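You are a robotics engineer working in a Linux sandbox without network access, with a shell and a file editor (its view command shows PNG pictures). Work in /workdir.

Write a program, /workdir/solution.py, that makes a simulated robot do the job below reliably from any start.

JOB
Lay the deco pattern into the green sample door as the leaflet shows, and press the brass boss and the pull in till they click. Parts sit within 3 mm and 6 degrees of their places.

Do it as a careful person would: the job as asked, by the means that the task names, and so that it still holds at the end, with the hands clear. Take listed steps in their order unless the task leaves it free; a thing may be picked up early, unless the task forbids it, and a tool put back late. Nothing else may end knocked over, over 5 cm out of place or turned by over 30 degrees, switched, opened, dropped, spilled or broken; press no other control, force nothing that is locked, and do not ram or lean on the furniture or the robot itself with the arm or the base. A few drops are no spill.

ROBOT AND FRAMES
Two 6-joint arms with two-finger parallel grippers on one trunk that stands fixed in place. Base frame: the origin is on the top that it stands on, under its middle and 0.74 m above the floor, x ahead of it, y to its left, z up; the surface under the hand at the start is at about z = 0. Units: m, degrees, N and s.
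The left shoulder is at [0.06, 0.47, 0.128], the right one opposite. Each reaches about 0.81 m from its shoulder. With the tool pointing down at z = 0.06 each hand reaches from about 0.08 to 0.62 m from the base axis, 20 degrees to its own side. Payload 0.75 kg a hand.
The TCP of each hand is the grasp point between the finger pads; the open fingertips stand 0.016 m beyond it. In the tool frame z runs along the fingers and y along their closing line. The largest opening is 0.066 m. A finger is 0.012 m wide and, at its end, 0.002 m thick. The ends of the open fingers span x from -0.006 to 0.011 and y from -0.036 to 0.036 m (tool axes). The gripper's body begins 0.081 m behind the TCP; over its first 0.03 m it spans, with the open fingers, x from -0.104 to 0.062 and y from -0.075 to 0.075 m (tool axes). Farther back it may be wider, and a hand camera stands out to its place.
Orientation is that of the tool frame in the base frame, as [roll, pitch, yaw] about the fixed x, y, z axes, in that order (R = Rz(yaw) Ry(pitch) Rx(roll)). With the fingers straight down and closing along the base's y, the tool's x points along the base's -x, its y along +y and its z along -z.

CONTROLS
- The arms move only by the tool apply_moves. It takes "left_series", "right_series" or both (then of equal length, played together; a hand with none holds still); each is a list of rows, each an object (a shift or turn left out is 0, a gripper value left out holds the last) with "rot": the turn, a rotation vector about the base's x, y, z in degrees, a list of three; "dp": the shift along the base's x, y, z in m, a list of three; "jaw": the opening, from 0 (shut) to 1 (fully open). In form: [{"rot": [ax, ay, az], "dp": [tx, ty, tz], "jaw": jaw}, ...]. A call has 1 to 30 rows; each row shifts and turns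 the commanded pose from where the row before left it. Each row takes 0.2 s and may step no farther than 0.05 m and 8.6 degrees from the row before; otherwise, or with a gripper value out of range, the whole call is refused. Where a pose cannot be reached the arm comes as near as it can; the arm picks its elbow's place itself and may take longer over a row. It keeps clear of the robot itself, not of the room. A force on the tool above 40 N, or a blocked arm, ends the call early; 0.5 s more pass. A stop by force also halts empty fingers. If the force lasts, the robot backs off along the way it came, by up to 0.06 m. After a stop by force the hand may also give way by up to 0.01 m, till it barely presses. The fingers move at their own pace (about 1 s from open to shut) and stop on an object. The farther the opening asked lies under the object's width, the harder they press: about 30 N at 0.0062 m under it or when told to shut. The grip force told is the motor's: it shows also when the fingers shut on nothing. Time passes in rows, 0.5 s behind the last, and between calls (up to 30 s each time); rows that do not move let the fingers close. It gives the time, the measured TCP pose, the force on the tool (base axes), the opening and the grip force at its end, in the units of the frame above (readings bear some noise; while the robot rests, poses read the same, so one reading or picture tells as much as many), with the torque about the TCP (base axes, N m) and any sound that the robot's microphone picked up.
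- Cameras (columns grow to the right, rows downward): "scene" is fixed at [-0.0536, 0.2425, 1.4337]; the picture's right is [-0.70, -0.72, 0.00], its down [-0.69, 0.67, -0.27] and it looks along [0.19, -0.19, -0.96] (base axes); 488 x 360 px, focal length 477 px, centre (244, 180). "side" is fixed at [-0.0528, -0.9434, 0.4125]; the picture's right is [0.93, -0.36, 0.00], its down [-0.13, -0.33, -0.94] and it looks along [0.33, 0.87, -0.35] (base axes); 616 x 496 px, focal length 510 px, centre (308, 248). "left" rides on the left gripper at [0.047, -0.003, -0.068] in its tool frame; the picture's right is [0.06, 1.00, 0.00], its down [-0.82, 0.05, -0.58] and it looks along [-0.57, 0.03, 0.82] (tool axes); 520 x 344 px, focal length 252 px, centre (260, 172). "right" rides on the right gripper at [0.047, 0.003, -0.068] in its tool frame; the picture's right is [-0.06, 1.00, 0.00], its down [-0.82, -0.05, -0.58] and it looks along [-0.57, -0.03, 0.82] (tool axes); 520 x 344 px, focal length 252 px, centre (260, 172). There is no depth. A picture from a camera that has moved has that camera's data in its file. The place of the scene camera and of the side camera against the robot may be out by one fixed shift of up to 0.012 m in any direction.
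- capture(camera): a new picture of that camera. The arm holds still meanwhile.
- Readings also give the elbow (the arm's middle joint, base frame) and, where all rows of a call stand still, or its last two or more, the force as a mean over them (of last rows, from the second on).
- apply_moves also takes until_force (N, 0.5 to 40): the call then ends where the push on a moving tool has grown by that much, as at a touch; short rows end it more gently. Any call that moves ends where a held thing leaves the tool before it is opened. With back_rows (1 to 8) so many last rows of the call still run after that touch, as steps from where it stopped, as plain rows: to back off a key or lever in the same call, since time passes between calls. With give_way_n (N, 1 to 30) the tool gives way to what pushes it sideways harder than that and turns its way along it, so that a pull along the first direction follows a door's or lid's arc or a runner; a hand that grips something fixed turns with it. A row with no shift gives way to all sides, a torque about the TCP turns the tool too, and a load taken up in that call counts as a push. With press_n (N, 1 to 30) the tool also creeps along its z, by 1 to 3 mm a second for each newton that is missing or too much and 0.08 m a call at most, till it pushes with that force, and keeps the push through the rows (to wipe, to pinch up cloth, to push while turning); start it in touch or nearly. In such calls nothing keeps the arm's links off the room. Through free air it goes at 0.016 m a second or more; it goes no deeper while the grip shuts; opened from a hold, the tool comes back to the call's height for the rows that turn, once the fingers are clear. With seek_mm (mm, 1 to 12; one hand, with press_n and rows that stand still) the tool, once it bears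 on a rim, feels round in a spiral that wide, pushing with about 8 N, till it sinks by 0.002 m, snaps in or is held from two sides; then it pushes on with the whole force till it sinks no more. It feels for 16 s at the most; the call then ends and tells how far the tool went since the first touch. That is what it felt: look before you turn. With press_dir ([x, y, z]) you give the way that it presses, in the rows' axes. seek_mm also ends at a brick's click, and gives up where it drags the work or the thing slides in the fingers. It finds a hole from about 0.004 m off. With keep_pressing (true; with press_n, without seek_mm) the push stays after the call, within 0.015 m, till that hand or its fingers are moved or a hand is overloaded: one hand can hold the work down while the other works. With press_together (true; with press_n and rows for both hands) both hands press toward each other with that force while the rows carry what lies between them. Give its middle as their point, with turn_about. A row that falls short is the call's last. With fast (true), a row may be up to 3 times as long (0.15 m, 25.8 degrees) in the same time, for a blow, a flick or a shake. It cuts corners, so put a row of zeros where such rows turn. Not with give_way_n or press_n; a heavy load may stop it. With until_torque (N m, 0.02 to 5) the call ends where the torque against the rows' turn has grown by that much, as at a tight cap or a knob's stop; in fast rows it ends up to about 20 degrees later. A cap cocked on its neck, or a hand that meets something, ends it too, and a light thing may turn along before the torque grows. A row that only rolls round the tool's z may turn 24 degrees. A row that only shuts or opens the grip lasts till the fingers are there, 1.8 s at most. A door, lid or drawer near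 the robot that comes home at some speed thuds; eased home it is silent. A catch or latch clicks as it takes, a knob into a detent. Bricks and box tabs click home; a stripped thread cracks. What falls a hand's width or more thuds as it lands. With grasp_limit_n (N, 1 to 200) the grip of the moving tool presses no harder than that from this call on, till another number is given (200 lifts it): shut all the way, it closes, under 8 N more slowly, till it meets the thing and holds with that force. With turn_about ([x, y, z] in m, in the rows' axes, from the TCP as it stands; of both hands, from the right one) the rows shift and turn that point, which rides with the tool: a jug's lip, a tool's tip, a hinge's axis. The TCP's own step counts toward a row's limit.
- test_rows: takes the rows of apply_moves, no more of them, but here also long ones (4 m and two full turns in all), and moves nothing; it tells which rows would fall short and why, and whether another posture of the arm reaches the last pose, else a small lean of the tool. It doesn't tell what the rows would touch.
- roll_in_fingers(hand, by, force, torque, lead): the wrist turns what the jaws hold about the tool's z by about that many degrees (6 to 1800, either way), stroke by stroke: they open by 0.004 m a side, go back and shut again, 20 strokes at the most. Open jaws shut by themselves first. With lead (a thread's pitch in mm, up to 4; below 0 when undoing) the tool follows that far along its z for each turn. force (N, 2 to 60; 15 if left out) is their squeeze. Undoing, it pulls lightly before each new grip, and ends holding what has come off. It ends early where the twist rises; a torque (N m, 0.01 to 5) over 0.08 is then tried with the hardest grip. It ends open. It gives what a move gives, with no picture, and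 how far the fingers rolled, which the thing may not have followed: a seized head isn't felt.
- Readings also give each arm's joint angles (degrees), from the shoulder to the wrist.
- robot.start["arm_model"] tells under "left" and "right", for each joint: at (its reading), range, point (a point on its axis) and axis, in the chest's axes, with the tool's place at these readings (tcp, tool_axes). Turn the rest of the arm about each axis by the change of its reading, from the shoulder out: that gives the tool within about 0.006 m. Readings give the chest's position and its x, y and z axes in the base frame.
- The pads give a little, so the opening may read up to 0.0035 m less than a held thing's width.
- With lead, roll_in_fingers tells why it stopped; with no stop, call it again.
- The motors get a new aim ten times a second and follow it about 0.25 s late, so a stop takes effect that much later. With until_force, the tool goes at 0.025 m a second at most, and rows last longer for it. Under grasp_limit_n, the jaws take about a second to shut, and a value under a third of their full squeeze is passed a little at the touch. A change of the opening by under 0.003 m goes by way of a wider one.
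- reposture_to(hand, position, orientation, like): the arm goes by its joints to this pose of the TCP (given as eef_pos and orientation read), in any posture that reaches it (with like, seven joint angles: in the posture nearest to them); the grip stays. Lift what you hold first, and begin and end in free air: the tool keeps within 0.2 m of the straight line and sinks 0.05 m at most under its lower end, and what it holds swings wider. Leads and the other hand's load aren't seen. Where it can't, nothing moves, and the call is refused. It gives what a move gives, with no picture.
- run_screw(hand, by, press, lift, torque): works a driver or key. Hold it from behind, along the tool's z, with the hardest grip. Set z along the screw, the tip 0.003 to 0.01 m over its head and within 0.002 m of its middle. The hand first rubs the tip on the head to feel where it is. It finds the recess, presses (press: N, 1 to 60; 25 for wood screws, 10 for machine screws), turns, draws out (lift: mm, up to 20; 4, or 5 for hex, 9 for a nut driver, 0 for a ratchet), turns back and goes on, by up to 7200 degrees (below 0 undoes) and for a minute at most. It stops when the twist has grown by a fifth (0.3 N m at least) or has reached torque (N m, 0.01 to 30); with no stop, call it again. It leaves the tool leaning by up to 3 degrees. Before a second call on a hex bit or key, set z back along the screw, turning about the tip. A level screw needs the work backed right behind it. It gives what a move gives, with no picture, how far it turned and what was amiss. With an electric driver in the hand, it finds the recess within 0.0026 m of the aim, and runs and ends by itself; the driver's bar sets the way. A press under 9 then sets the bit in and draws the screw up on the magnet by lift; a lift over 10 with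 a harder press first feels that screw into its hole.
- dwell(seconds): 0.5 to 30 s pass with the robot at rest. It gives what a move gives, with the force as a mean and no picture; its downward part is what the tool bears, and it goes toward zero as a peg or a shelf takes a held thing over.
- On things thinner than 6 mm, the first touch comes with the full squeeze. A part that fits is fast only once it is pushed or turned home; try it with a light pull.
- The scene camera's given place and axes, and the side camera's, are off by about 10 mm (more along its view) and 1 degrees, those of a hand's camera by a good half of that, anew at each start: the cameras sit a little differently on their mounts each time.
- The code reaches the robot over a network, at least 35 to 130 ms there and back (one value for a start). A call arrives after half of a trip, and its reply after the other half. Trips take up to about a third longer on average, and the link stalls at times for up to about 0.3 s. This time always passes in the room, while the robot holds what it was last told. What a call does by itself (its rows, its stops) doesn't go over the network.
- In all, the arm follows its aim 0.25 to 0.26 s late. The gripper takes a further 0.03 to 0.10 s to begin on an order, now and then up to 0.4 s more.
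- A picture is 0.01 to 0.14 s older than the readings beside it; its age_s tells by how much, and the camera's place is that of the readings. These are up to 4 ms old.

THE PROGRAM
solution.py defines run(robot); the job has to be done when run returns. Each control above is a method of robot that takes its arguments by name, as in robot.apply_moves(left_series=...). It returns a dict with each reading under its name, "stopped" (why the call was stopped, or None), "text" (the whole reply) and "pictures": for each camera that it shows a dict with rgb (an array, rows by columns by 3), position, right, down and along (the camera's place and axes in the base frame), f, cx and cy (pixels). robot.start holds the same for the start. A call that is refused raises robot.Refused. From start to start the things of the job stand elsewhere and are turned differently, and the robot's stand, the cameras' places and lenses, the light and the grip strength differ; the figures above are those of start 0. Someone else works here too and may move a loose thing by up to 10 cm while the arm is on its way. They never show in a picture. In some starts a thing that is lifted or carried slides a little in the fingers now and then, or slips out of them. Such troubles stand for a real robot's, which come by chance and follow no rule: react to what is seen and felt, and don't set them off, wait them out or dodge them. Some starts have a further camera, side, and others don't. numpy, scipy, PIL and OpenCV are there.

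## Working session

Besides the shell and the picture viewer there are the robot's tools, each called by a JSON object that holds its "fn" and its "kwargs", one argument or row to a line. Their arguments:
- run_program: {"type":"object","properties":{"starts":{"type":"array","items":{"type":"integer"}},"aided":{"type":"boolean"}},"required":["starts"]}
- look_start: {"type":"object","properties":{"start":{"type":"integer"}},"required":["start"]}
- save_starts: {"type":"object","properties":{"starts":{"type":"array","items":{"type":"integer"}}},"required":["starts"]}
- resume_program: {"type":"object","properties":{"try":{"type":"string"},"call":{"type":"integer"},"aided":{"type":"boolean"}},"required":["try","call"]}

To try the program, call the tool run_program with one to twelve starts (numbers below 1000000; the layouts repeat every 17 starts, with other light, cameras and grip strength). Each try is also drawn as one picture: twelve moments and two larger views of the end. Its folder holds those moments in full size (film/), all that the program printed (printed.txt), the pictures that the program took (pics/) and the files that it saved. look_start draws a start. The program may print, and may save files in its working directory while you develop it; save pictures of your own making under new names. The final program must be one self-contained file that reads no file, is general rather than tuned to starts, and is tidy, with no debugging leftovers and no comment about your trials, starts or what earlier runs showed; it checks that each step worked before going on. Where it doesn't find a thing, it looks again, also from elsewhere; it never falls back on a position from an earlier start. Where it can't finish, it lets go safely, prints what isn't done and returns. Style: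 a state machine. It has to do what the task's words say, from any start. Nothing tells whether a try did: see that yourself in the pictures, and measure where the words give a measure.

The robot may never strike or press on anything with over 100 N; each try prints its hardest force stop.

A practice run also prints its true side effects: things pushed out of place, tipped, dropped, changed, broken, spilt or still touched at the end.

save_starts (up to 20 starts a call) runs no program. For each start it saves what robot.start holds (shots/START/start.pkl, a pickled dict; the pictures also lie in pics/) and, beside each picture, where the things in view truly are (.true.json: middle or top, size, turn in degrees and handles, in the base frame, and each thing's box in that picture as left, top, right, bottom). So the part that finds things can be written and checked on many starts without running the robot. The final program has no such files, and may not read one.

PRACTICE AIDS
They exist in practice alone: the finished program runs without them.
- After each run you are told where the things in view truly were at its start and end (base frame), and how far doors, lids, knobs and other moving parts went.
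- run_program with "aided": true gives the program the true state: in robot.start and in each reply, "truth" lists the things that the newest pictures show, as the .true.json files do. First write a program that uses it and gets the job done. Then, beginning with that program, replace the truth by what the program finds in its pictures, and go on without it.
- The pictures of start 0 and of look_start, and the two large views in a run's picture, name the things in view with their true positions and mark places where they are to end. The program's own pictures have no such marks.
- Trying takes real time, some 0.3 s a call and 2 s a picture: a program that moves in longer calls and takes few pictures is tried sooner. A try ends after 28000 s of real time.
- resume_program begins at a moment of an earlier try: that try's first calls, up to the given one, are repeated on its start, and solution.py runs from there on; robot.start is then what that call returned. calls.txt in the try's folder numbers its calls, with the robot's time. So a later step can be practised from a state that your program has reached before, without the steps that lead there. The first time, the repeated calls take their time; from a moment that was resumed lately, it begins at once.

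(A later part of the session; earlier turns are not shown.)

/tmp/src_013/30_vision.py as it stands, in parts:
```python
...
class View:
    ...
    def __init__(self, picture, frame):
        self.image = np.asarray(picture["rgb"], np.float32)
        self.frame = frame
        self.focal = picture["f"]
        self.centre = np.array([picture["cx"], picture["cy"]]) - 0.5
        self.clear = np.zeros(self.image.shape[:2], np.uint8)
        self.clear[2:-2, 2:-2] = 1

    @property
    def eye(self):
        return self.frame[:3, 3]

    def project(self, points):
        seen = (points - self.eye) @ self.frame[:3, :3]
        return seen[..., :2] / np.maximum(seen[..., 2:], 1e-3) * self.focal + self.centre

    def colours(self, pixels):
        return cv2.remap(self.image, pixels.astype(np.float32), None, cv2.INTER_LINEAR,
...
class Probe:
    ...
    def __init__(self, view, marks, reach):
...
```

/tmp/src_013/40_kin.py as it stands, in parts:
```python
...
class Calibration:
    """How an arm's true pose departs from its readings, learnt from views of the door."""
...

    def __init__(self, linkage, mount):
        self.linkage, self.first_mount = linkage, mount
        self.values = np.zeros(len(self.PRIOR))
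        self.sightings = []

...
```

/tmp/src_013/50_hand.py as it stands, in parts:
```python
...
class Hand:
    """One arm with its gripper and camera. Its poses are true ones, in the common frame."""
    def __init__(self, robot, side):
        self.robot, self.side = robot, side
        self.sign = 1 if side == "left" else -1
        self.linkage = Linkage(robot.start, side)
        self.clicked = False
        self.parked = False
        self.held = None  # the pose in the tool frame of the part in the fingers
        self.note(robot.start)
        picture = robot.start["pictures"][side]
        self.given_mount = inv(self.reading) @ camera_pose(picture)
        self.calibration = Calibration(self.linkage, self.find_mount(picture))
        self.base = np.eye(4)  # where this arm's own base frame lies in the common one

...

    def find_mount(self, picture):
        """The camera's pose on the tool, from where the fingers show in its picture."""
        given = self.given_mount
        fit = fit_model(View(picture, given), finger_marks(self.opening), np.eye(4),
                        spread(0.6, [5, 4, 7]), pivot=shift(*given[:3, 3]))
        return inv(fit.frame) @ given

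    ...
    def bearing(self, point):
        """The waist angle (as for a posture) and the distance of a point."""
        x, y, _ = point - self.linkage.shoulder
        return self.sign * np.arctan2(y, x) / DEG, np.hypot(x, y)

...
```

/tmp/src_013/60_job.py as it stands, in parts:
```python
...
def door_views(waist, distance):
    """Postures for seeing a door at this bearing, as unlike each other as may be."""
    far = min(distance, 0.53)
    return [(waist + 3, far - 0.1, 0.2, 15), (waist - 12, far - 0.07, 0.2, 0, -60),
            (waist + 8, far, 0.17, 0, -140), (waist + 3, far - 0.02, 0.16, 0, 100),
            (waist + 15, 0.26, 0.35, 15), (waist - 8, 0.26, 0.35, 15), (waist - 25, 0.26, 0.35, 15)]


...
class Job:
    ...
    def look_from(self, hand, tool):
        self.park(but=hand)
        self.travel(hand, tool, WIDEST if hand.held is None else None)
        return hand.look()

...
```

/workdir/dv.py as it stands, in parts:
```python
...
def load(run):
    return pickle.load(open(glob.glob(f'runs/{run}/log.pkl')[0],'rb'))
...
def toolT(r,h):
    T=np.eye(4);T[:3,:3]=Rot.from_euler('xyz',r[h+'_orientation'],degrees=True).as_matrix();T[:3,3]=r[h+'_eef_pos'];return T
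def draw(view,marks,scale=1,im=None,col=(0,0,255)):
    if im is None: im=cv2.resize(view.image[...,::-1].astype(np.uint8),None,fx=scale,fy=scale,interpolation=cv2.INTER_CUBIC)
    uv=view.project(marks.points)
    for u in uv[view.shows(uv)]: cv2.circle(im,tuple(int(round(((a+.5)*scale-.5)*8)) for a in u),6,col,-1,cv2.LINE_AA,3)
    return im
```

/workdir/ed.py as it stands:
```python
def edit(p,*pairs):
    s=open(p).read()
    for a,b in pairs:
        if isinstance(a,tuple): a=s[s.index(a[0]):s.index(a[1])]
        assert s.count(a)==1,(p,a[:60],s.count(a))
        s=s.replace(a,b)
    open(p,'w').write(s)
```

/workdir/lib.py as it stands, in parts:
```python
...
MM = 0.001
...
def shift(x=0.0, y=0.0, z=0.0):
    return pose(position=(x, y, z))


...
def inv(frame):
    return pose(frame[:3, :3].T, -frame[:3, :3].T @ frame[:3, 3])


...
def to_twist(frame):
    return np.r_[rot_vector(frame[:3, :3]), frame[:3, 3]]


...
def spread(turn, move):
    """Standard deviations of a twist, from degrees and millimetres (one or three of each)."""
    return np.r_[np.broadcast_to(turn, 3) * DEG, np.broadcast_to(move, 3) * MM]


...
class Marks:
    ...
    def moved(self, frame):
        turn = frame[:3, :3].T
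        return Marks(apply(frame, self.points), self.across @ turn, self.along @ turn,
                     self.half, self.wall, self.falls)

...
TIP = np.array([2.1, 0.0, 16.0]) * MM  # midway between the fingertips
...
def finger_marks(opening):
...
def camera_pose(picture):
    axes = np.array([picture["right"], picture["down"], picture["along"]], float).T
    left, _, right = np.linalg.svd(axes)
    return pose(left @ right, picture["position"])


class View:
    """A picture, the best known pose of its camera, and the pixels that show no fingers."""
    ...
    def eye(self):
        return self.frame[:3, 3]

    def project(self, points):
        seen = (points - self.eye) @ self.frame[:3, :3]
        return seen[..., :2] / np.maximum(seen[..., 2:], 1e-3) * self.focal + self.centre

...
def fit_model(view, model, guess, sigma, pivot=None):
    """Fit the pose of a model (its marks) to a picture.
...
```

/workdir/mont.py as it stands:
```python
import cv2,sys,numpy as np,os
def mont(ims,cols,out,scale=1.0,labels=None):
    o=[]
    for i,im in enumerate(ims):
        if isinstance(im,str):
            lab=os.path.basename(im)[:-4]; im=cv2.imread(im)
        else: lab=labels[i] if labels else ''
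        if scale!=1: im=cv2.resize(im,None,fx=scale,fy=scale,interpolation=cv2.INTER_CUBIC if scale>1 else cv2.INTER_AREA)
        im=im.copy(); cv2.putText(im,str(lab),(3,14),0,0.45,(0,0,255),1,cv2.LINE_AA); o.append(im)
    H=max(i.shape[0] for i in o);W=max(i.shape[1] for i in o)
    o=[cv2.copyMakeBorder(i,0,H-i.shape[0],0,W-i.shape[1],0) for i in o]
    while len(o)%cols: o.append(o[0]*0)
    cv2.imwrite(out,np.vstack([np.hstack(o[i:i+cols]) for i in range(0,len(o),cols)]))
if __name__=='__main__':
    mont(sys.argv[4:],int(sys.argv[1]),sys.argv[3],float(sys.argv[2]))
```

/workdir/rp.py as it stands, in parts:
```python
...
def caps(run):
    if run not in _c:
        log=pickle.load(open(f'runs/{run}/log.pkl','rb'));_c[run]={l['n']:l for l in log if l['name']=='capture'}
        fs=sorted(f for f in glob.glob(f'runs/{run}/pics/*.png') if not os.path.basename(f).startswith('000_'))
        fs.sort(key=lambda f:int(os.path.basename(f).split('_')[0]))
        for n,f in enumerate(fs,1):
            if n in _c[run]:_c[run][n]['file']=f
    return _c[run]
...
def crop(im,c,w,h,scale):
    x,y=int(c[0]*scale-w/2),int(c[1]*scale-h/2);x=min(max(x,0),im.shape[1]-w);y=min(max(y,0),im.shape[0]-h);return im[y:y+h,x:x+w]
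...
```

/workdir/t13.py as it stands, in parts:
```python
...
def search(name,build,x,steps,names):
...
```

```bash
cd /workdir; sed -n 330,600p src/60_job.py; cat t39.py; cat rp.py; cat ed.py
```

```text
                    door = hand.calibration.learn(hand.reading, inv(view.frame) @ seen, door)
            if len(hand.calibration.sightings) < 3:
                return self.find_door
            doors.append(door)
        self.room.door = levelled(np.mean(doors, axis=0))
        for hand, door in zip(self.hands, doors):
            hand.base = self.room.door @ inv(door)
        return self.survey

    def survey(self):
        """Look over the whole table, each time from other angles."""
        room = self.room
        lost = room.missing() if self.counts["surveys"] else []
        offset = 8 * (self.counts["surveys"] % 3)
        views = [self.look_from(hand, hand.posture(waist + offset, *others))
                 for hand in self.hands[::-1] for waist, *others in SURVEY]
        self.counts["surveys"] += 1
        if room.leaflet is None:
            room.leaflet = find_leaflet(views, room.door)
        room.sightings = [part for view in views for part in find_parts(view, room)]
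        for kind, view in product(lost, views):
            room.sightings += find_fallen(view, room, kind)
        return self.choose

    # ---- states: fetching a part

    def choose(self):
        """Take the steps in their order; a fallen part comes first, as it may be in the way."""
        room = self.room
        if self.counts["troubles"] > PATIENCE:
            return self.finish
        for number, step in enumerate(STEPS):
            pockets = [pocket for pocket in step if pocket not in room.seated and self.counts[pocket] < 5]
            if not pockets or not self.again(("plans", number), 25 + 10 * len(step)):
                continue
            if step[0].kind in room.missing() and self.again(("searches", number), 3):
                return self.survey
            parts = [part for part in room.loose() if part.kind is step[0].kind]
            fallen = [part for part in parts if not lies_ready(part.frame) and room.tries(part) < 4]
            if parts:
                self.plan = self.planner.best(pockets, fallen or parts)
                room.tried.append(self.plan.part)
                return self.approach if np.isfinite(self.plan.cost) else self.look_around
        return self.inspect

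    def approach(self):
        """Look at the part from above; plan anew if it doesn't lie as was thought."""
        room, hand, part = self.room, self.plan.hand, self.plan.part
        self.park(but=hand)
        if not self.can_reach(hand, self.fetch, self.fetch @ STAND_OFF):
            return self.choose
        view = self.look_from(hand, self.fetch @ STAND_OFF)
        found = find_parts(view, room)
        room.sightings += found
        room.forget(part)
        if lies_ready(part.frame):
            guesses = [next((other for other in found if overlap(part, other)), part)]
        else:
            guesses = [part] + find_fallen(view, room, part.kind, part.middle)[:1]
        kind = guesses[0].kind
        frame = identify(view, *(Part(kind, turned_like(kind, guess.frame, part.frame)) for guess in guesses))
        if frame is None:
            room.refuted.append(part)
            return self.look_around
        room.sightings.append(Part(kind, levelled(frame) if lies_ready(frame) else frame))
        if kind is not part.kind or displacement(kind.corners, part.frame, frame) > 15 * MM:
            return self.choose
        self.part_is_at(frame)
        return self.grasp

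    def look_around(self):
        """The part isn't as it was thought to be: look for it round about, lying in any way."""
        room, part = self.room, self.plan.part
        print(f"Looking for the {part.kind.name}.")
        room.forget(part)
        self.counts["looks"] += 1
        for distance, yaw in ((0.12, 0), (0.16, 70), (0.2, -70)):
            yaw += 25 * (self.counts["looks"] % 3 - 1)
            view = self.look_from(*self.planner.viewpoint(part.middle * [1, 1, 0], distance, yaw))
            room.sightings += find_parts(view, room)
            room.sightings += find_fallen(view, room, part.kind)
        return self.choose

    def grasp(self):
        if not (self.straddle() and self.shut()):
            return self.look_around
        self.counts["grasps"] += 1
        self.room.forget(self.plan.part)
        return self.carry

    def carry(self):
        plan, hand = self.plan, self.plan.hand
        self.park(but=hand)
        if plan.goal is None:
            return self.offer
        self.travel(hand, shift(z=35 * MM) @ plan.goal @ inv(hand.held))
        self.door = self.room.door
        return self.set_down if plan.relayed else self.insert

    # ---- states: turning a part face up

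    def offer(self):
        """Hold the part out in the air, with its face toward the other hand."""
        hand, plan = self.plan.hand, self.planner.take_over(self.plan)
        if not np.isfinite(plan.cost) or not self.again(("offers", self.counts["grasps"]), 8):
            return self.put_back
        tool = plan.part.frame @ inv(hand.held)
        if not self.can_reach(hand, tool, tool):
            return self.offer
        self.travel(hand, tool)
        self.see_held(hand.look(), doubt=2)
        self.giving, self.plan = self.plan, plan
        self.part_is_at(hand.tool @ hand.held)
        return self.take

    def take(self):
        """Take the part out of the other hand."""
        hand, giver, part = self.plan.hand, self.giving.hand, self.plan.part
        if self.can_reach(hand, self.fetch, self.fetch @ STAND_OFF):
            self.travel(hand, self.fetch @ STAND_OFF, WIDEST)
            frame = identify(hand.look(), part)
            if frame is None:
                self.planner.shun(hand, self.fetch)
            elif frame[:3, 2] @ part.frame[:3, 2] < 0:  # its plain side shows
                giver.held = giver.held @ part.kind.flip
            else:
                self.part_is_at(frame)
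                if self.straddle() and self.shut():
                    self.giving = None
                    self.part_is_at(self.plan.goal)
                    giver.let_go(SPARE)
                    giver.draw_back(70 * MM)
                    return self.carry
        self.plan, self.giving = self.giving, None
        return self.carry

    def put_back(self):
        self.counts[self.plan.pocket] += 1
        self.plan = self.plan._replace(goal=self.planner.put_aside(self.plan), relayed=True)
        return self.carry

    def set_down(self):
        hand, goal = self.plan.hand, self.plan.goal
        self.see_held(hand.look(), doubt=2)
        hand.move(shift(z=20 * MM) @ goal @ inv(hand.held))
        hand.move(shift(z=-2 * MM) @ goal @ inv(hand.held), step=10 * MM)
        self.room.sightings.append(Part(self.plan.part.kind, goal))
        hand.let_go(SPARE)
        hand.turn_joints(LIFT)
        return self.choose

    # ---- states: laying a part in

    def insert(self):
        """Aim the part from just above its pocket, and lower it by the shoulder alone."""
        hand, kind = self.plan.hand, self.plan.part.kind
        frame = self.see_both(doubt=2)
        for _ in range(5):
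            lowering = self.aim(frame)
            if lowering is None:
                break
            hand.turn_joints(lowering / 2, lowering)
            frame = self.see_both()
            for _ in range(2):
                if not self.is_home(frame) and misfit(kind, frame, self.seat)[0] < 4.5 * MM:
                    self.rub(self.correction(frame)[0])
                    frame = self.see_both()
            if self.is_home(frame):
                return self.press if kind.clicks else self.release
            self.creep(-lowering)
            frame = self.see_both()
        self.planner.shun(hand, self.plan.goal @ self.plan.hold)
        return self.put_back

    def press(self):
        """Press the part home; if the fingers slide down it, take it higher up."""
        hand = self.plan.hand
        for force in (10, 16, 20, 24):
            if not hand.clicked and force > 16:
                hand.grip(hand.opening + SPARE)
                hand.turn_joints(LIFT)
                hand.move(shift(z=2 * MM) @ self.seat @ self.plan.hold, step=10 * MM)
                hand.grip(0)
            if not hand.clicked:
                hand.play(rest(8), press_n=force, press_dir=[0, 0, -1])
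        return self.release

    def release(self):
        """Open the fingers as wide as the neighbours allow, and lift them the way they came."""
        hand, pocket = self.plan.hand, self.plan.pocket
        self.room.seated[pocket] = pocket.seat @ shift(z=-0.5 * MM)
        hand.let_go((14 if pocket.kind in (RING, TEAL, CREAM) else 26) * MM)
        hand.turn_joints(LIFT / 2, LIFT * 1.3)
        return self.check

    def check(self):
        """Look from close above whether the part lies in its pocket."""
        hand, kind, pocket = self.plan.hand, self.plan.part.kind, self.plan.pocket
        for back in (shift(z=-45 * MM), shift(12 * MM, 0, -55 * MM)):
            hand.move(self.seat @ self.plan.hold @ back, opening=WIDEST)
            view = hand.look()
            self.see_door(view.without(kind, self.seat))
            fit = fit_closely(view, kind, self.seat, spread(1.5, [1.5, 1.5, 2.5]))
            if hand.clicked if kind.clicks else fit.quality > 0.5 and is_seated(kind, fit.frame, self.seat):
                print(f"The {pocket.name} is in.")
                return self.choose
        print(f"The {pocket.name} isn't in yet.")
        del self.room.seated[pocket]
        self.room.sightings.append(Part(kind, see_loose(view, Part(kind, fit.frame), doubt=4).frame))
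        return self.choose

    # ---- states: trouble, and the end

    def recover(self):
        """Find out whether the hand still has its part, and go on from there."""
        if self.giving:
            self.plan.hand.let_go(SPARE)
            self.plan.hand.draw_back(70 * MM)
            self.plan, self.giving = self.giving, None
        if self.plan is None or self.plan.hand.held is None:
            return self.choose if self.counts["surveys"] else self.find_door
        hand, kind = self.plan.hand, self.plan.part.kind
        hand.play(rest(2))
        if hand.opening < EMPTY:
            print(f"The {kind.name} has slipped out.")
            self.part_is_at(hand.tool @ hand.held)
            hand.held = None
            return self.look_around
        if kind.clicks and hand.clicked and not self.plan.relayed:
            return self.release
        retry = self.again(("carries", self.counts["grasps"]), 2) and self.counts["troubles"] <= PATIENCE
        return self.follow_door if retry else self.put_back

    def follow_door(self):
        """Allow for the door's having been moved."""
        if not self.plan.relayed:
            _, door = self.overlook(self.plan.hand)
            if door is not None and displacement(DOOR_SLAB.rim.points, self.room.door, levelled(door)) > 10 * MM:
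                self.door = levelled(door)
                self.plan, self.room.door = self.plan._replace(goal=self.seat), self.door
        return self.carry

    def inspect(self):
        """Look over the door for parts that may have been knocked out of their pockets."""
        room = self.room
        if not self.doubted and self.again("inspections", 1):
            self.doubted = [pocket for pocket in room.seated if not pocket.kind.clicks]
            for hand in self.hands:
                view, door = self.overlook(hand)
                if door is not None:
                    self.doubted = [pocket for pocket in self.doubted
                                    if not looks_seated(view, pocket.kind, door @ room.seated[pocket])]
        if not self.doubted:
            return self.finish
        pocket = self.doubted.pop()
        self.plan = self.planner.direct(Part(pocket.kind, room.door @ pocket.seat), pocket)
        self.park(but=self.plan.hand)
        self.travel(self.plan.hand, self.plan.goal @ self.plan.hold @ STAND_OFF, WIDEST)
        self.door = room.door
        return self.check

    def finish(self):
        self.park()


def run(robot):
    Job(robot).run()
from rp import *
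import glob
out=[]
for d in sorted(glob.glob('shots/*'),key=lambda d:int(d.split('/')[1])):
    st=pickle.load(open(d+'/start.pkl','rb'));o=d[6:]
    for s in('left','right'):
        pic=st['pictures'][s];rd=toolT(st,s);given=inv(rd)@camera_pose(pic);v=View(pic,given)
        f=fit_model(v,finger_marks(st[s+'_grip_width']),np.eye(4),spread(0.6,[5,4,7]),pivot=shift(*given[:3,3]))
        e=to_twist(shift(*-TIP)@f.frame@shift(*TIP))/spread(1,1)
        o+=' | %.2f %s f%.0f'%(f.quality,e.round(1),pic['f'])
        if d=='shots/35': out.append(draw(v,finger_marks(st[s+'_grip_width']).moved(f.frame),1.4))
    print(o)
cv2.imwrite('v/a.png',np.hstack(out))
import os;os.environ['OMP_NUM_THREADS']='1'
from dv import *
from lib import *
np.set_printoptions(precision=2,suppress=True,linewidth=170)
NAME={k.name:k for k in KINDS};PK={p.name:p for p in POCKETS}
def tw(T): return (to_twist(T)/spread(1,1)).round(2)
_c={}
def caps(run):
    if run not in _c:
        log=pickle.load(open(f'runs/{run}/log.pkl','rb'));_c[run]={l['n']:l for l in log if l['name']=='capture'}
        fs=sorted(f for f in glob.glob(f'runs/{run}/pics/*.png') if not os.path.basename(f).startswith('000_'))
        fs.sort(key=lambda f:int(os.path.basename(f).split('_')[0]))
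        for n,f in enumerate(fs,1):
            if n in _c[run]:_c[run][n]['file']=f
    return _c[run]
def view(run,n):
    l=caps(run)[n];pic=dict(l['pic'],rgb=cv2.imread(l['file'])[...,::-1])
    v=View(pic,l.get('frame',camera_pose(pic)))
    if 'tool' in l:v.mask_fingers(l['tool'],l['opening'])
    return v,l
def crop(im,c,w,h,scale):
    x,y=int(c[0]*scale-w/2),int(c[1]*scale-h/2);x=min(max(x,0),im.shape[1]-w);y=min(max(y,0),im.shape[0]-h);return im[y:y+h,x:x+w]
def part_marks(v,k,F): return k.seen_marks(apply(inv(F),v.eye)).moved(F)
def edit(p,*pairs):
    s=open(p).read()
    for a,b in pairs:
        if isinstance(a,tuple): a=s[s.index(a[0]):s.index(a[1])]
        assert s.count(a)==1,(p,a[:60],s.count(a))
        s=s.replace(a,b)
    open(p,'w').write(s)
```

```bash
cd /workdir; ls runs | tail -14; cat > t40.py <<'E'
from rp import *
import glob,time
out=[]
for d in sorted(glob.glob('runs/013_*')):
    run=d[5:]; log=pickle.load(open(d+'/log.pkl','rb')); c=caps(run); o=run
    n=run.split('start')[1]
    for s in('left','right'):
        ls=[l for l in c.values() if l['kw']['camera']==s and l['state']=='calibrate'][:7]
        ims=np.array([cv2.imread(l['file'])[...,::-1] for l in ls])
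        j=json.load(open(d+f'/pics/000_{s}.json')) if 0 else None
        l=ls[0]; r=[x for x in log if x['name']!='test_rows' and x['name']!='capture']
        i=[k for k,x in enumerate(log) if x is l or (x['name']=='capture' and x['n']==l['n'])][0]
        prev=[x for x in log[:i] if x['name']=='apply_moves'][-1]['r']
        given=inv(toolT(prev,s))@camera_pose(l['pic'])
        res=[]
        for im in (cv2.imread(d+f'/pics/000_{s}.png')[...,::-1],ims.max(0),np.median(ims,0)):
            v=View(dict(l['pic'],rgb=im),given)
            f=fit_model(v,finger_marks(l['opening']),np.eye(4),spread(0.6,[5,4,7]),pivot=shift(*given[:3,3]))
            e=to_twist(shift(*-TIP)@f.frame@shift(*TIP))/spread(1,1)
            res.append(' %.2f %s'%(f.quality,e.round(1)))
            if n=='35' and s=='left': out.append(draw(v,finger_marks(l['opening']).moved(f.frame),1.0))
        print(run,s,*res)
cv2.imwrite('v/a.png',np.hstack(out))
E
python t40.py
```

```text
012_start14
012_start15
013_start10
013_start16
013_start17
013_start20
013_start29
013_start30
013_start31
013_start32
013_start35
013_start36
013_start5
013_start7
013_start10 left  0.95 [-0.  -0.1  0.6 -5.1 -2.3 -1. ]  0.98 [ 0.  -0.   0.6 -5.1 -2.3 -1. ]  0.92 [-0.1  0.1  0.5 -5.1 -2.3 -0.9]
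013_start10 right  0.76 [-0.1  0.   0.4  1.1  1.2  6.1]  0.99 [-0.1 -0.   0.3  1.1  1.1  5.8]  0.98 [-0.1 -0.1  0.3  1.1  1.1  5.8]
013_start16 left  0.96 [ 0.3  0.   0.4  3.9 -5.6 -2.6]  0.98 [ 0.2  0.   0.4  3.9 -5.6 -2.7]  0.98 [ 0.2 -0.   0.4  3.9 -5.6 -2.7]
013_start16 right  0.80 [-0.4  0.3 -0.6  5.3  0.4  3.5]  0.97 [-0.5  0.2 -0.7  5.3  0.3  3.3]  0.79 [-0.4  0.3 -0.5  5.3  0.4  3.6]
013_start17 left  0.98 [ 0.4  0.2 -0.2 -8.5 -5.9  8.2]  0.99 [ 0.4  0.2 -0.1 -8.5 -5.9  8.2]  0.97 [ 0.4  0.2 -0.1 -8.6 -5.9  8.3]
013_start17 right  0.97 [-0.5  0.4 -0.6  2.1  5.5 -2.1]  0.98 [-0.5  0.4 -0.5  2.1  5.5 -2.1]  0.94 [-0.5  0.4 -0.5  2.1  5.5 -2. ]
013_start20 left  0.96 [-0.1 -0.1 -0.1 11.6 -0.9 -5.7]  0.98 [-0.1 -0.2 -0.1 11.6 -0.9 -5.8]  0.96 [-0.1 -0.1 -0.  11.6 -0.9 -5.7]
013_start20 right  0.98 [-0.2 -0.3  0.3  2.6 -5.1 -5.6]  0.98 [-0.2 -0.3  0.3  2.7 -5.1 -5.7]  0.95 [-0.1 -0.2  0.3  2.6 -5.1 -5.5]
013_start29 left  0.96 [ 0.  -0.4  0.1 -4.4  2.6  2.5]  0.98 [ 0.  -0.4  0.1 -4.4  2.6  2.4]  0.95 [ 0.1 -0.3  0.1 -4.4  2.6  2.5]
013_start29 right  0.94 [ -0.5   0.1  -0.    6.2   5.7 -11.9]  0.98 [ -0.5   0.1  -0.1   6.2   5.7 -11.9]  0.97 [ -0.5   0.1  -0.1   6.2   5.7 -11.8]
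013_start30 left  0.96 [ 0.1  0.1 -0.3  8.7 -4.4 -7.7]  0.98 [ 0.1  0.1 -0.3  8.7 -4.4 -7.7]  0.90 [ 0.1  0.1 -0.3  8.7 -4.4 -7.6]
013_start30 right  0.87 [-0.1  0.2 -0.2  7.6 -1.  -2.5]  0.99 [-0.2  0.3 -0.2  7.7 -1.  -2.6]  0.97 [-0.1  0.3 -0.2  7.6 -0.9 -2.5]
013_start31 left  0.98 [ 0.1 -0.4  0.1  0.5  3.8 -1.9]  0.98 [ 0.1 -0.4  0.2  0.5  3.8 -2. ]  0.98 [ 0.1 -0.4  0.2  0.5  3.8 -1.9]
013_start31 right  0.84 [ 0.2 -0.2 -0.6  4.7 -1.  -4.6]  0.98 [ 0.3 -0.2 -0.6  4.7 -1.  -4.7]  0.96 [ 0.2 -0.2 -0.6  4.6 -1.  -4.6]
013_start32 left  0.98 [-0.1 -0.1  0.3  5.6  1.6 -3.6]  0.98 [-0.1 -0.1  0.3  5.7  1.6 -3.7]  0.93 [-0.  -0.   0.3  5.7  1.6 -3.5]
013_start32 right  0.81 [-0.5  0.1 -0.2  2.8  2.9  8.9]  0.99 [-0.5  0.2 -0.1  2.9  3.   8.8]  0.98 [-0.5  0.1 -0.2  2.8  3.   8.9]
013_start35 left  0.51 [ 0.3 -0.1 -0.8  7.8 -2.4  1.4]  0.97 [  0.3   0.2   0.7  12.4   2.1 -13.5]  0.95 [  0.3   0.2   0.7  12.4   2.1 -13.3]
013_start35 right  0.96 [-0.2  0.1  0.1 -0.1 -6.1  2.9]  0.98 [-0.2  0.1  0.  -0.1 -6.2  2.8]  0.97 [-0.2  0.1  0.  -0.1 -6.2  3. ]
013_start36 left  0.97 [-0.2 -0.1  0.3  5.1  4.7 -4.8]  0.98 [-0.2 -0.1  0.3  5.2  4.7 -4.8]  0.94 [-0.2 -0.1  0.4  5.1  4.7 -4.7]
013_start36 right  0.98 [-0.6  0.7 -0.2 14.2  4.   1.4]  0.73 [-0.5  0.7  0.1 14.1  4.1  1.2]  0.96 [-0.6  0.7 -0.1 14.2  4.1  1.5]
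013_start5 left  0.95 [ 0.1  0.6 -0.4  3.9 10.3 -5.4]  0.96 [ 0.1  0.7 -0.4  3.9 10.3 -5.4]  0.95 [ 0.1  0.7 -0.4  3.9 10.3 -5.3]
013_start5 right  0.95 [ 0.1  0.1 -0.1 -5.4 -5.2  8.1]  0.99 [ 0.1  0.1 -0.1 -5.4 -5.2  8. ]  0.95 [ 0.   0.1 -0.2 -5.5 -5.2  8.2]
013_start7 left  0.93 [ 0.   0.   0.4 -8.2  3.1  0.1]  0.97 [ 0.1  0.1  0.4 -8.1  3.1  0.1]  0.97 [ 0.1  0.   0.4 -8.2  3.1  0.1]
013_start7 right  0.96 [-0.3 -0.   0.3 -1.  -0.7  4.3]  0.98 [-0.3 -0.   0.3 -0.9 -0.6  4.3]  0.95 [-0.2 -0.   0.3 -1.  -0.6  4.4]
```

```bash
cd /workdir; python - <<'E'
from ed import edit
edit('src/30_vision.py',("""        self.image = np.asarray(picture["rgb"], np.float32)
        self.frame = frame
""","""        self.picture, self.frame = picture, frame
        self.image = np.asarray(picture["rgb"], np.float32)
"""))
edit('src/50_hand.py',("""        self.calibration = Calibration(self.linkage, self.find_mount(picture))
""","""        self.calibration = Calibration(self.linkage)
        self.find_mount([picture])
"""),
(("    def find_mount(","    @property\n    def tool"),'''    def find_mount(self, pictures):
        """Find the camera's pose on the tool, from where the open fingers show in its pictures.

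        Among the brighter values of each pixel, little but the black fingers stays dark."""
        given = self.given_mount
        blend = np.percentile([picture["rgb"] for picture in pictures], 75, axis=0)
        view = View(dict(pictures[0], rgb=blend), given)
        fits = [fit_model(view, finger_marks(self.opening), shift(x * MM, 0, z * MM),
                          spread(0.6, [5, 4, 7]), pivot=shift(*given[:3, 3]))
                for x, z in ((0, 0), *product((7, -7), (9, -9)))]
        self.calibration.first_mount = inv(max(fits, key=evidence).frame) @ given

'''))
edit('src/40_kin.py',("""    def __init__(self, linkage, mount):
        self.linkage, self.first_mount = linkage, mount
""","""    def __init__(self, linkage):
        self.linkage = linkage
        self.first_mount = None  # the camera's pose on the tool, as the fingers show it
"""))
edit('src/60_job.py',("""            door = self.room.door
            hand.calibration.sightings.clear()
            for posture in door_views(*hand.bearing(door[:3, 3])):
                view = self.look_from(hand, hand.posture(*posture))
""","""            door, pictures = self.room.door, []
            hand.calibration.sightings.clear()
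            for posture in door_views(*hand.bearing(door[:3, 3])):
                view = self.look_from(hand, hand.posture(*posture))
                pictures.append(view.picture)
                if len(pictures) % 3 == 1:
                    hand.find_mount(pictures)
"""))
E
./build.sh; cat > t41.py <<'E'
from rp import *
import glob,time,types
for d in sorted(glob.glob('runs/013_*')):
    run=d[5:]; log=pickle.load(open(d+'/log.pkl','rb')); c=caps(run); o=run
    for s in('left','right'):
        ls=[l for l in c.values() if l['kw']['camera']==s and l['state']=='calibrate'][:7]
        pics=[dict(l['pic'],rgb=cv2.imread(l['file'])[...,::-1]) for l in ls]
        l=ls[0]
        i=[k for k,x in enumerate(log) if x is l or (x['name']=='capture' and x['n']==l['n'])][0]
        prev=[x for x in log[:i] if x['name']=='apply_moves'][-1]['r']
        h=Hand.__new__(Hand);h.given_mount=given=inv(toolT(prev,s))@camera_pose(l['pic']);h.opening=l['opening'];h.calibration=types.SimpleNamespace()
        res=[]
        for n in (1,4,7):
            t=time.time();h.find_mount(pics[:n]);fr=given@inv(h.calibration.first_mount)
            res.append((to_twist(shift(*-TIP)@fr@shift(*TIP))/spread(1,1)).round(1))
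        print(run,s,*res,'%.1f'%(time.time()-t))
E
python t41.py; grep -n "" runs/013_start30/notes.txt | sed -n '/diamond (right)/,$p' | head -50 | cut -c1-230
```

```text
013_start10 left [-0.   0.   0.6 -5.2 -2.3 -0.9] [-0.1  0.2  0.5 -5.1 -2.4 -0.9] [ 0.  -0.1  0.6 -5.1 -2.3 -1. ] 0.2
013_start10 right [-0.  -0.1  0.3  1.1  1.1  5.9] [-0.1 -0.1  0.3  1.1  1.1  5.9] [-0.1 -0.1  0.3  1.1  1.1  5.8] 0.2
013_start16 left [ 0.2  0.   0.4  3.9 -5.5 -2.6] [ 0.2 -0.   0.3  3.9 -5.6 -2.6] [ 0.2 -0.   0.4  3.9 -5.6 -2.7] 0.2
013_start16 right [-0.3  0.4 -0.4  5.3  0.4  3.8] [-0.4  0.2 -0.5  5.3  0.4  3.6] [-0.4  0.3 -0.6  5.3  0.4  3.5] 0.2
013_start17 left [ 0.4  0.3 -0.2 -8.6 -5.9  8.4] [ 0.4  0.2 -0.1 -8.6 -5.9  8.3] [ 0.4  0.3 -0.1 -8.5 -5.9  8.2] 0.3
013_start17 right [-0.6  0.4 -0.6  2.1  5.5 -2. ] [-0.5  0.4 -0.5  2.1  5.5 -2. ] [-0.5  0.4 -0.5  2.1  5.5 -2.1] 0.3
013_start20 left [-0.1 -0.1 -0.1 11.6 -0.9 -5.6] [-0.1 -0.1 -0.1 11.6 -0.9 -5.6] [-0.1 -0.2 -0.1 11.6 -0.9 -5.7] 0.3
013_start20 right [-0.2 -0.3  0.3  2.6 -5.1 -5.5] [-0.2 -0.3  0.3  2.6 -5.1 -5.5] [-0.2 -0.3  0.3  2.6 -5.1 -5.7] 0.3
013_start29 left [ 0.  -0.2  0.1 -4.4  2.6  2.6] [ 0.  -0.3  0.1 -4.4  2.6  2.5] [ 0.  -0.4  0.1 -4.5  2.6  2.5] 0.3
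013_start29 right [ -0.5   0.2  -0.    6.2   5.7 -11.8] [ -0.5   0.2   0.    6.2   5.7 -11.8] [ -0.5   0.1  -0.1   6.2   5.7 -11.9] 0.2
013_start30 left [ 0.1  0.1 -0.3  8.7 -4.4 -7.6] [ 0.2  0.1 -0.3  8.7 -4.4 -7.6] [ 0.1  0.1 -0.3  8.7 -4.4 -7.7] 0.3
013_start30 right [-0.   0.3 -0.2  7.6 -0.9 -2.4] [-0.1  0.3 -0.2  7.6 -1.  -2.5] [-0.2  0.3 -0.2  7.6 -0.9 -2.6] 0.2
013_start31 left [ 0.1 -0.3  0.2  0.5  3.9 -1.8] [ 0.2 -0.4  0.2  0.5  3.8 -1.9] [ 0.2 -0.4  0.2  0.5  3.8 -2. ] 0.2
013_start31 right [ 0.2 -0.2 -0.6  4.6 -1.  -4.6] [ 0.2 -0.3 -0.6  4.6 -1.  -4.6] [ 0.2 -0.2 -0.6  4.6 -1.  -4.7] 0.2
013_start32 left [-0.1  0.   0.3  5.7  1.5 -3.3] [-0.   0.   0.4  5.7  1.6 -3.5] [-0.  -0.2  0.4  5.7  1.6 -3.6] 0.2
013_start32 right [-0.3  0.1 -0.1  2.8  3.   9. ] [-0.4  0.1 -0.1  2.8  3.   9. ] [-0.5  0.2 -0.1  2.9  3.   8.8] 0.2
013_start35 left [  0.3   0.3   0.7  12.3   2.1 -13.3] [  0.3   0.3   0.7  12.4   2.1 -13.4] [  0.3   0.2   0.7  12.4   2.1 -13.4] 0.3
013_start35 right [-0.2  0.   0.  -0.2 -6.2  3. ] [-0.2  0.1  0.  -0.1 -6.2  3. ] [-0.2  0.1  0.  -0.1 -6.2  2.8] 0.3
013_start36 left [-0.2  0.   0.4  5.1  4.7 -4.6] [-0.2  0.   0.4  5.1  4.7 -4.6] [-0.2 -0.1  0.3  5.1  4.7 -4.8] 0.3
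013_start36 right [-0.5  0.7 -0.1 14.1  4.1  1.5] [-0.6  0.7 -0.1 14.2  4.1  1.5] [-0.5  0.7 -0.1 14.2  4.1  1.4] 0.3
013_start5 left [ 0.1  0.6 -0.4  3.9 10.3 -5.3] [ 0.1  0.7 -0.4  3.9 10.3 -5.4] [ 0.1  0.7 -0.4  3.9 10.3 -5.4] 0.3
013_start5 right [ 0.1  0.1 -0.2 -5.4 -5.2  8.3] [ 0.1  0.2 -0.1 -5.4 -5.2  8.2] [ 0.1  0.1 -0.1 -5.4 -5.2  8. ] 0.3
013_start7 left [ 0.   0.1  0.4 -8.1  3.2  0.2] [ 0.1  0.1  0.4 -8.1  3.1  0.2] [ 0.1  0.1  0.4 -8.1  3.1  0.1] 0.3
013_start7 right [-0.3 -0.   0.3 -1.  -0.6  4.5] [-0.3 -0.   0.3 -1.  -0.6  4.4] [-0.3  0.   0.3 -1.  -0.6  4.3] 0.3
276:===== right orange diamond -> orange diamond (right) cost 1.3 at (232, -410, 8, 'tilt 0', 0.23) lean 0 sway 0  polar [ 0.95  0.42  0.11 -0.42]
277:[approach] call 486 t=703 cpu=139
278:   ? 489 right hand would fall short: r (row 18: the arm would meet the robot's body; short by 0.006 m and 0.0 degrees; another posture of the arm rea
279:   ? 490 right hand would fall short: r (row 18: the arm would meet the robot's body; short by 0.006 m and 0.0 degrees; another posture of the arm rea
280:[choose] call 490 t=709 cpu=140
281:===== right orange diamond -> orange diamond (right) cost 1.4 at (232, -410, 8, 'tilt 0', 0.23) lean 0 sway 0  polar [ 0.95  0.42  0.11 -1.48]
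282:[approach] call 490 t=709 cpu=140
283:  p167 loose q 0.83 n 111 tool-aim [  0.4  -1.    0.7  13.5  -2.6 -87.3] (234, -409, 7, 'tilt 0') (array([ 228., -408.,    9.]), 124.0, 0)
284:  p167 loose q 0.80 n 75 tool-aim [ 91.8 153.4  -1.7  -6.3   9.5 121.2] (234, -409, 7, 'tilt 179')
285:[grasp] call 494 t=713 cpu=141
286:  p168 loose q 0.80 n 111 tool-aim [ -0.2  -0.9  -0.2   0.5  -0.1 -31.9] (234, -409, 7, 'tilt 1')
287:  p169 loose q 0.84 n 111 tool-aim [ 0.2 -0.3 -0.3 -0.4  0.8 -5.1] (234, -409, 8, 'tilt 1')
288:  p170 loose q 0.84 n 111 tool-aim [ 0.1  0.  -0.   0.1  0.8  0.4] (234, -409, 8, 'tilt 1')
289:  shut True 26.4
290:[carry] call 501 t=720 cpu=141
291:[insert] call 504 t=725 cpu=141
292:  p171 rel [-0.9  -0.64  0.12  2.99 -0.19 37.73] off 5.39 drop 34.7 top 38.0 held [-0.1 -0.   0.   0.1 -0.6 -0.4] q [0.79, 0.8, 0.78] 253 tz 64.0
293:  p172 rel [-0.81 -0.18 -0.09 -0.01  1.76 12.91] off 1.41 drop 9.9 top 13.1 held [-0.2 -0.4 -0.1  0.1 -0.5 -0.1] q [0.81, 0.81, 0.81] 201 tz 39.0
294:  p173 rel [ 0.43 -0.62 -0.35  0.18  1.   12.61] off 1.52 drop 9.6 top 12.9 held [-0.3 -0.5 -0.   0.2 -0.5 -0. ] q [0.82, 0.83, 0.83] 192 tz 38.0
295:  p174 rel [ 0.75 -1.04  0.87  3.75  2.16  9.04] off 3.57 drop 5.9 top 9.5 held [-0.3 -0.6  0.   0.2 -0.4  0. ] q [0.84, 0.84, 0.82] 199 tz 37.0
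296:  p175 rel [ 0.98 -0.78 -0.29 -0.05  1.5  14.17] off 1.65 drop 11.1 top 14.5 held [-0.3 -0.6  0.1  0.2 -0.4  0.1] q [0.82, 0.82, 0.8] 200 tz 41.0
297:  p176 rel [-0.24 -0.11 -0.14 -0.64 -0.27  1.47] off 0.49 drop -1.5 top 1.5 held [-0.2 -0.5  0.1  0.2 -0.4  0. ] q [0.85, 0.85, 0.81] 172 tz 29.0
298:[release] call 515 t=738 cpu=142
299:[check] call 517 t=742 cpu=142
300:>> The orange diamond (right) is in.
301:  p177 after [-0.72 -0.18 -0.15 -1.11 -0.19 -1.86] [ 1.17 -1.66] 0.8 clicked False (array([ 297., -126.,   27.]), 90.0, 13)
302:[choose] call 519 t=743 cpu=142
303:===== right brass tab pull -> brass tab pull (far edge) cost 0.9 at (336, -522, 14, 'tilt 0', 0.11) lean -10 sway 0  polar [0.83 0.53 0.12 0.74]
304:[approach] call 519 t=743 cpu=142
305:  p178 loose q 0.87 n 147 tool-aim [ -0.6   0.2   0.7  13.8   9.  -87.1] (335, -522, 16, 'tilt 0') (array([ 330., -520.,   15.]), -66.0, 0)
306:  p178 loose q 0.74 n 105 tool-aim [  -1.4 -180.    -0.5   -5.9    9.4  140. ] (335, -522, -6, 'tilt 180')
307:[grasp] call 523 t=748 cpu=144
308:  p179 loose q 0.86 n 120 tool-aim [ -1.2  -0.4   0.3  -1.3  -2.5 -34.4] (335, -523, 16, 'tilt 0')
309:  p180 loose q 0.83 n 123 tool-aim [ 0.5 -0.4 -0.2 -1.3 -0.2 -4.7] (335, -523, 16, 'tilt 0')
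310:  p181 loose q 0.80 n 123 tool-aim [ 0.4 -0.  -0.3  0.3  0.8 -0.7] (335, -523, 16, 'tilt 0')
311:  shut True 3.5
312:[carry] call 530 t=755 cpu=144
313:[insert] call 533 t=762 cpu=144
314:  p182 rel [-2.45  0.57 -0.37  4.49  5.46 41.9 ] off 8.55 drop 39.1 top 42.4 held [-0.1  0.8 -0.2 -0.6  0.2  2.3] q [0.78, 0.85, 0.73] 509 tz 73.0
315:  p183 rel [-1.38 -0.22  0.13 -0.49 -1.76 12.43] off 3.05 drop 9.4 top 12.7 held [-0.1  0.8 -0.1 -0.6  0.3  2.3] q [0.84, 0.81, 0.68] 297 tz 42.0
316:  p184 rel [-0.04  0.09  0.12 -3.72  1.87 13.1 ] off 2.55 drop 10.1 top 13.1 held [-0.1  0.4 -0.2 -0.4  0.2  2.5] q [0.89, 0.9, 0.71] 288 tz 43.0
317:  p185 rel [-0.08 -0.29  0.6  -0.22  2.32 13.16] off 1.77 drop 10.2 top 13.3 held [-0.   0.4 -0.2 -0.4  0.3  2.5] q [0.9, 0.9, 0.68] 277 tz 43.0
318:  p186 rel [ 0.24  0.01  0.14 -1.62  1.54 13.22] off 0.47 drop 10.2 top 13.3 held [-0.   0.5 -0.2 -0.5  0.3  2.4] q [0.88, 0.87, 0.7] 275 tz 43.0
319:   ! 543 ['heard: snap']
320:  p187 rel [-0.57 -0.4  -0.03 -0.32  0.51  0.48] off 1.10 drop -2.5 top 0.7 held [ 0.1  0.6 -0.2 -0.4  0.3  2.5] q [0.83, 0.86, 0.73] 192 tz 31.0
321:[press] call 544 t=775 cpu=145
322:[release] call 544 t=775 cpu=145
323:[check] call 546 t=778 cpu=145
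324:>> The brass tab pull (far edge) is in.
325:  p188 after [-0.39 -0.16 -0.1  -0.17  0.2   0.46] [0.3  0.55] 0.92 clicked True (array([413., -42.,  31.]), 90.0, 0)
```

```bash
cd /workdir; tail -22 runs/013_start30/notes.txt | cut -c1-200; cat dv.py | head -30; cat > t42.py <<'E'
from rp import *
run='013_start30';out=[]
for n in (175,176,177,190):
    v,l=view(run,n); d=l['door'] if n<190 else l['roomdoor']
    seat=d@PK['orange diamond (right)'].seat
    im=cv2.resize(v.image.astype(np.uint8)[...,::-1],None,fx=3,fy=3,interpolation=cv2.INTER_CUBIC)
    out.append(crop(im,v.project(seat[:3,3]+[0,0,.01]),780,520,3))
cv2.imwrite('v/a.png',np.vstack([np.hstack(out[:2]),np.hstack(out[2:])]))
E
python t42.py
```

```text
  p189 inspect long teal arc False 0.83 167 [3.28 0.64]
  p189 inspect long cream arc False 0.80 120 [2.11 0.98]
  p189 inspect long cream arc True 0.82 238 [0.29 0.25]
  p189 inspect short green arc False 0.74 50 [2.41 0.57]
  p189 inspect short green arc False 0.00 0 [0. 0.]
  p189 inspect short green arc True 0.84 176 [0.51 0.15]
  p189 inspect short green arc False 0.75 71 [2.34 0.88]
  p189 inspect orange diamond True 0.90 111 [0.51 0.2 ]
  p189 inspect orange diamond False 0.00 0 [0. 0.]
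  p190 inspect long teal arc True 0.77 151 [1.8  0.69]
  p190 inspect long cream arc True 0.78 238 [0.23 1.1 ]
  p190 inspect short green arc False 0.00 0 [0. 0.]
  p190 inspect short green arc True 0.73 106 [1.68 1.57]
  p190 inspect short green arc True 0.85 136 [0.88 0.34]
  p190 inspect orange diamond True 0.77 111 [1.82 0.78]
[check] call 562 t=816 cpu=150
>> The short green arc (far left) is in.
  p191 after [-0.2   0.34 -0.52  0.08  0.5  -1.49] [ 0.88 -1.22] 0.88 clicked False (array([381., 137.,  25.]), 134.0, 0)
[choose] call 564 t=818 cpu=150
[inspect] call 564 t=818 cpu=150
[finish] call 564 t=818 cpu=150
>> The pattern is complete.
import numpy as np,cv2,pickle,json
from scipy.spatial.transform import Rotation as Rot
from mont import mont
def camT(pic):
    T=np.eye(4); R=np.array([pic['right'],pic['down'],pic['along']]).T
    u,_,vt=np.linalg.svd(R); T[:3,:3]=u@vt; T[:3,3]=pic['position']; return T
def proj(T,pic,P):
    q=(P-T[:3,3])@T[:3,:3]; return q[...,:2]/q[...,2:]*pic['f']+[pic['cx']-.5,pic['cy']-.5]
def rect(pic,T,x0,x1,y0,y1,z,res):
    xs=np.arange(x1,x0,-res);ys=np.arange(y1,y0,-res)
    X,Y=np.meshgrid(xs,ys,indexing='ij')
    uv=proj(T,pic,np.stack([X,Y,X*0+z],-1)).astype(np.float32)
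    return cv2.remap(pic['rgb'],uv[...,0],uv[...,1],cv2.INTER_CUBIC)
import glob
def load(run):
    return pickle.load(open(glob.glob(f'runs/{run}/log.pkl')[0],'rb'))
def caps_of(log,tag,h=None):
    return [l for l in log if l['kind']=='cap' and l['tag'].startswith(tag) and (h is None or l['h']==h)]
def bgr(l): return np.ascontiguousarray(l['r']['pictures'][l['h']]['rgb'][...,::-1])
def toolT(r,h):
    T=np.eye(4);T[:3,:3]=Rot.from_euler('xyz',r[h+'_orientation'],degrees=True).as_matrix();T[:3,3]=r[h+'_eef_pos'];return T
def draw(view,marks,scale=1,im=None,col=(0,0,255)):
    if im is None: im=cv2.resize(view.image[...,::-1].astype(np.uint8),None,fx=scale,fy=scale,interpolation=cv2.INTER_CUBIC)
    uv=view.project(marks.points)
    for u in uv[view.shows(uv)]: cv2.circle(im,tuple(int(round(((a+.5)*scale-.5)*8)) for a in u),6,col,-1,cv2.LINE_AA,3)
    return im
```

View /workdir/v/a.png

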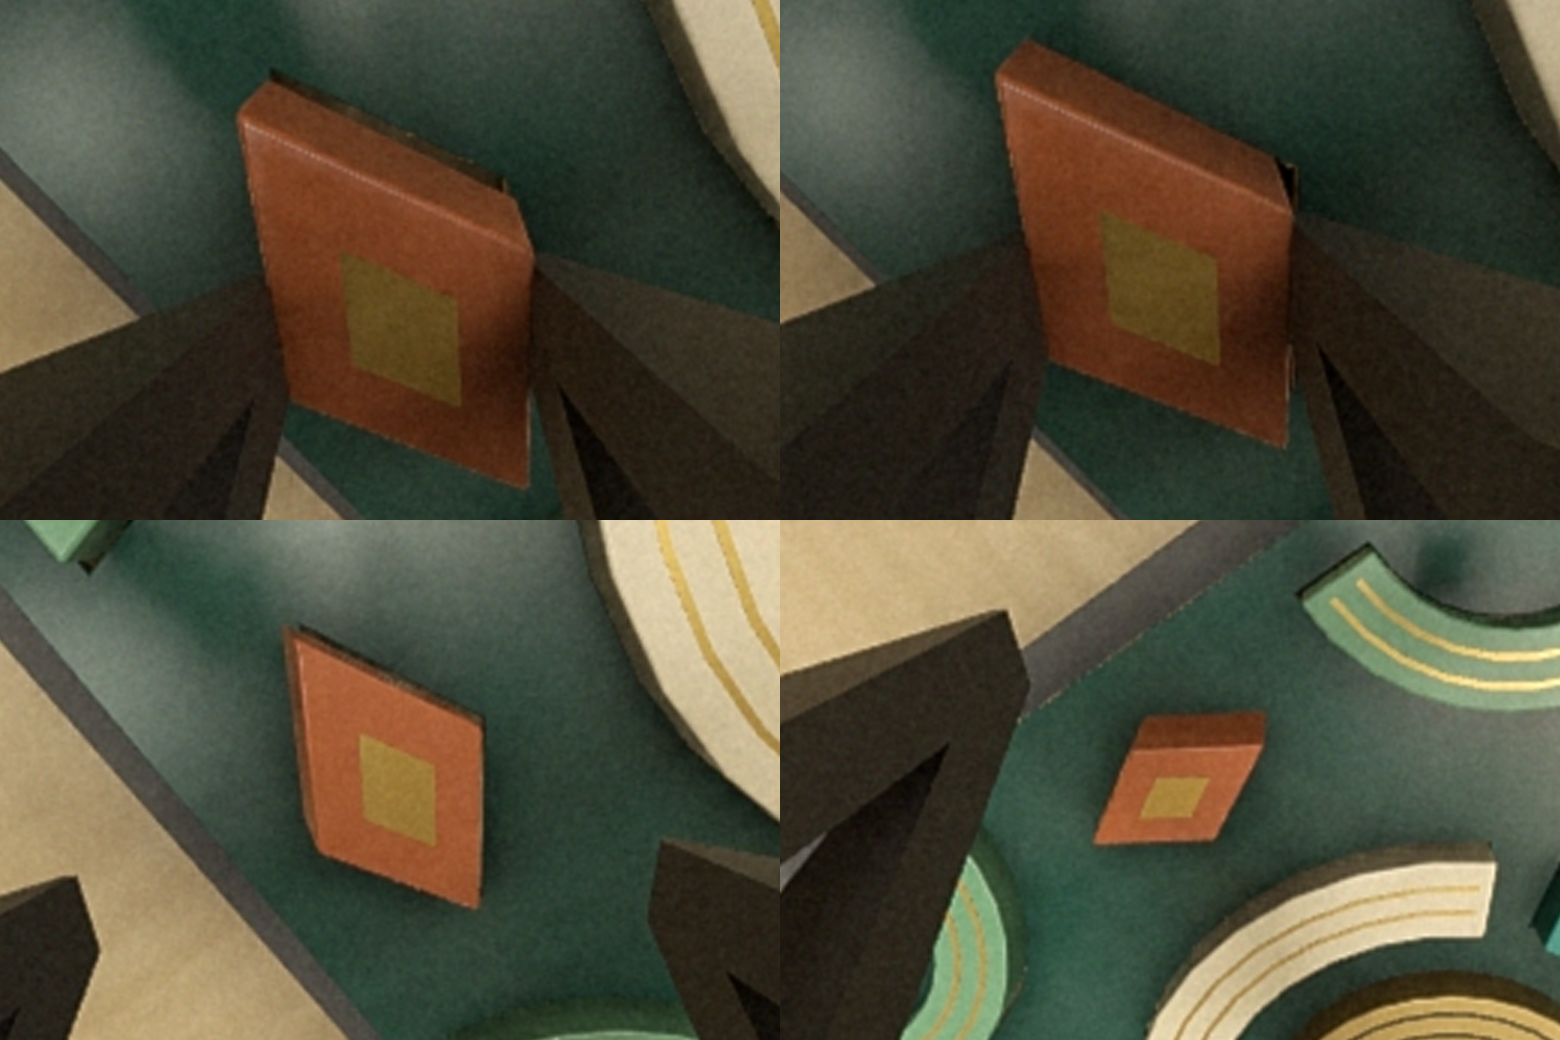

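```bash
cd /workdir; cat > t43.py <<'E'
import glob,re,numpy as np
from collections import defaultdict
S=defaultdict(list)
for f in sorted(glob.glob('runs/01[0-3]_*/notes.txt')):
    kind=None
    for l in open(f):
        if l.startswith('====='): kind=l.split('->')[0].split()[-1] if 'arc' not in l.split('->')[0] else l.split('->')[0].split()[-2]
        m=re.search(r'top (-?[\d.]+) held.*tz ([\d.]+)',l)
        if m and kind not in('boss','pull'):
            top,tz=map(float,m.groups())
            if tz<=30: S[kind,'in' if tz<=26 else 'mid' if tz<=27 else 'rim'].append((top,f[5:-10],l.split()[0],tz))
for k in sorted(S):
    a=np.array([x[0] for x in S[k]]); print(k,len(a),np.percentile(a,[0,2,10,50,90,98,100]).round(1), sorted(S[k])[:3] if k[1]!='in' else '')
E
python t43.py
```

```text
('cream', 'in') 42 [-0.7 -0.6 -0.4  0.1  0.8  1.7  2.7] 
('cream', 'rim') 1 [5.1 5.1 5.1 5.1 5.1 5.1 5.1] [(5.1, '011_start7', 'p234', 29.0)]
('diamond', 'in') 38 [-3.8 -3.5 -2.6 -1.1  0.1  0.5  0.9] 
('diamond', 'mid') 2 [-0.2 -0.2 -0.2  0.   0.2  0.3  0.3] [(-0.2, '012_start12', 'p141', 27.0), (0.3, '013_start10', 'p165', 27.0)]
('diamond', 'rim') 17 [1.5 1.7 2.3 3.3 4.5 4.7 4.8] [(1.5, '013_start30', 'p176', 29.0), (2.2, '013_start5', 'p188', 28.0), (2.3, '013_start7', 'p180', 29.0)]
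('green', 'in') 77 [-1.1 -0.9 -0.7  0.2  1.   2.   3.4] 
('green', 'mid') 5 [1.5 1.5 1.7 2.1 2.7 2.8 2.8] [(1.5, '012_start13', 'p170', 27.0), (1.9, '011_start9', 'p124', 27.0), (2.1, '011_start7', 'p253', 27.0)]
('green', 'rim') 19 [1.3 1.4 2.8 4.1 4.4 5.3 5.8] [(1.3, '011_start7', 'p270', 28.0), (1.6, '013_start5', 'p177', 28.0), (3.1, '011_start8', 'p151', 29.0)]
('ring', 'in') 40 [-0.8 -0.8 -0.7 -0.3  0.8  1.2  1.3] 
('ring', 'rim') 3 [3.7 3.7 3.8 4.  4.2 4.2 4.2] [(3.7, '013_start31', 'p69', 29.0), (4.0, '011_start1', 'p57', 29.0), (4.2, '013_start7', 'p76', 29.0)]
('teal', 'in') 40 [-1.1 -1.1 -0.4  0.2  2.1  3.2  3.7] 
('teal', 'mid') 10 [1.1 1.3 2.1 3.4 3.5 3.8 3.9] [(1.1, '012_start13', 'p243', 27.0), (2.2, '011_start7', 'p216', 27.0), (2.2, '013_start36', 'p75', 27.0)]
('teal', 'rim') 8 [2.2 2.2 2.3 3.2 4.  4.1 4.1] [(2.2, '013_start20', 'p88', 28.0), (2.4, '011_start2', 'p83', 28.0), (2.8, '011_start5', 'p113', 28.0)]
```

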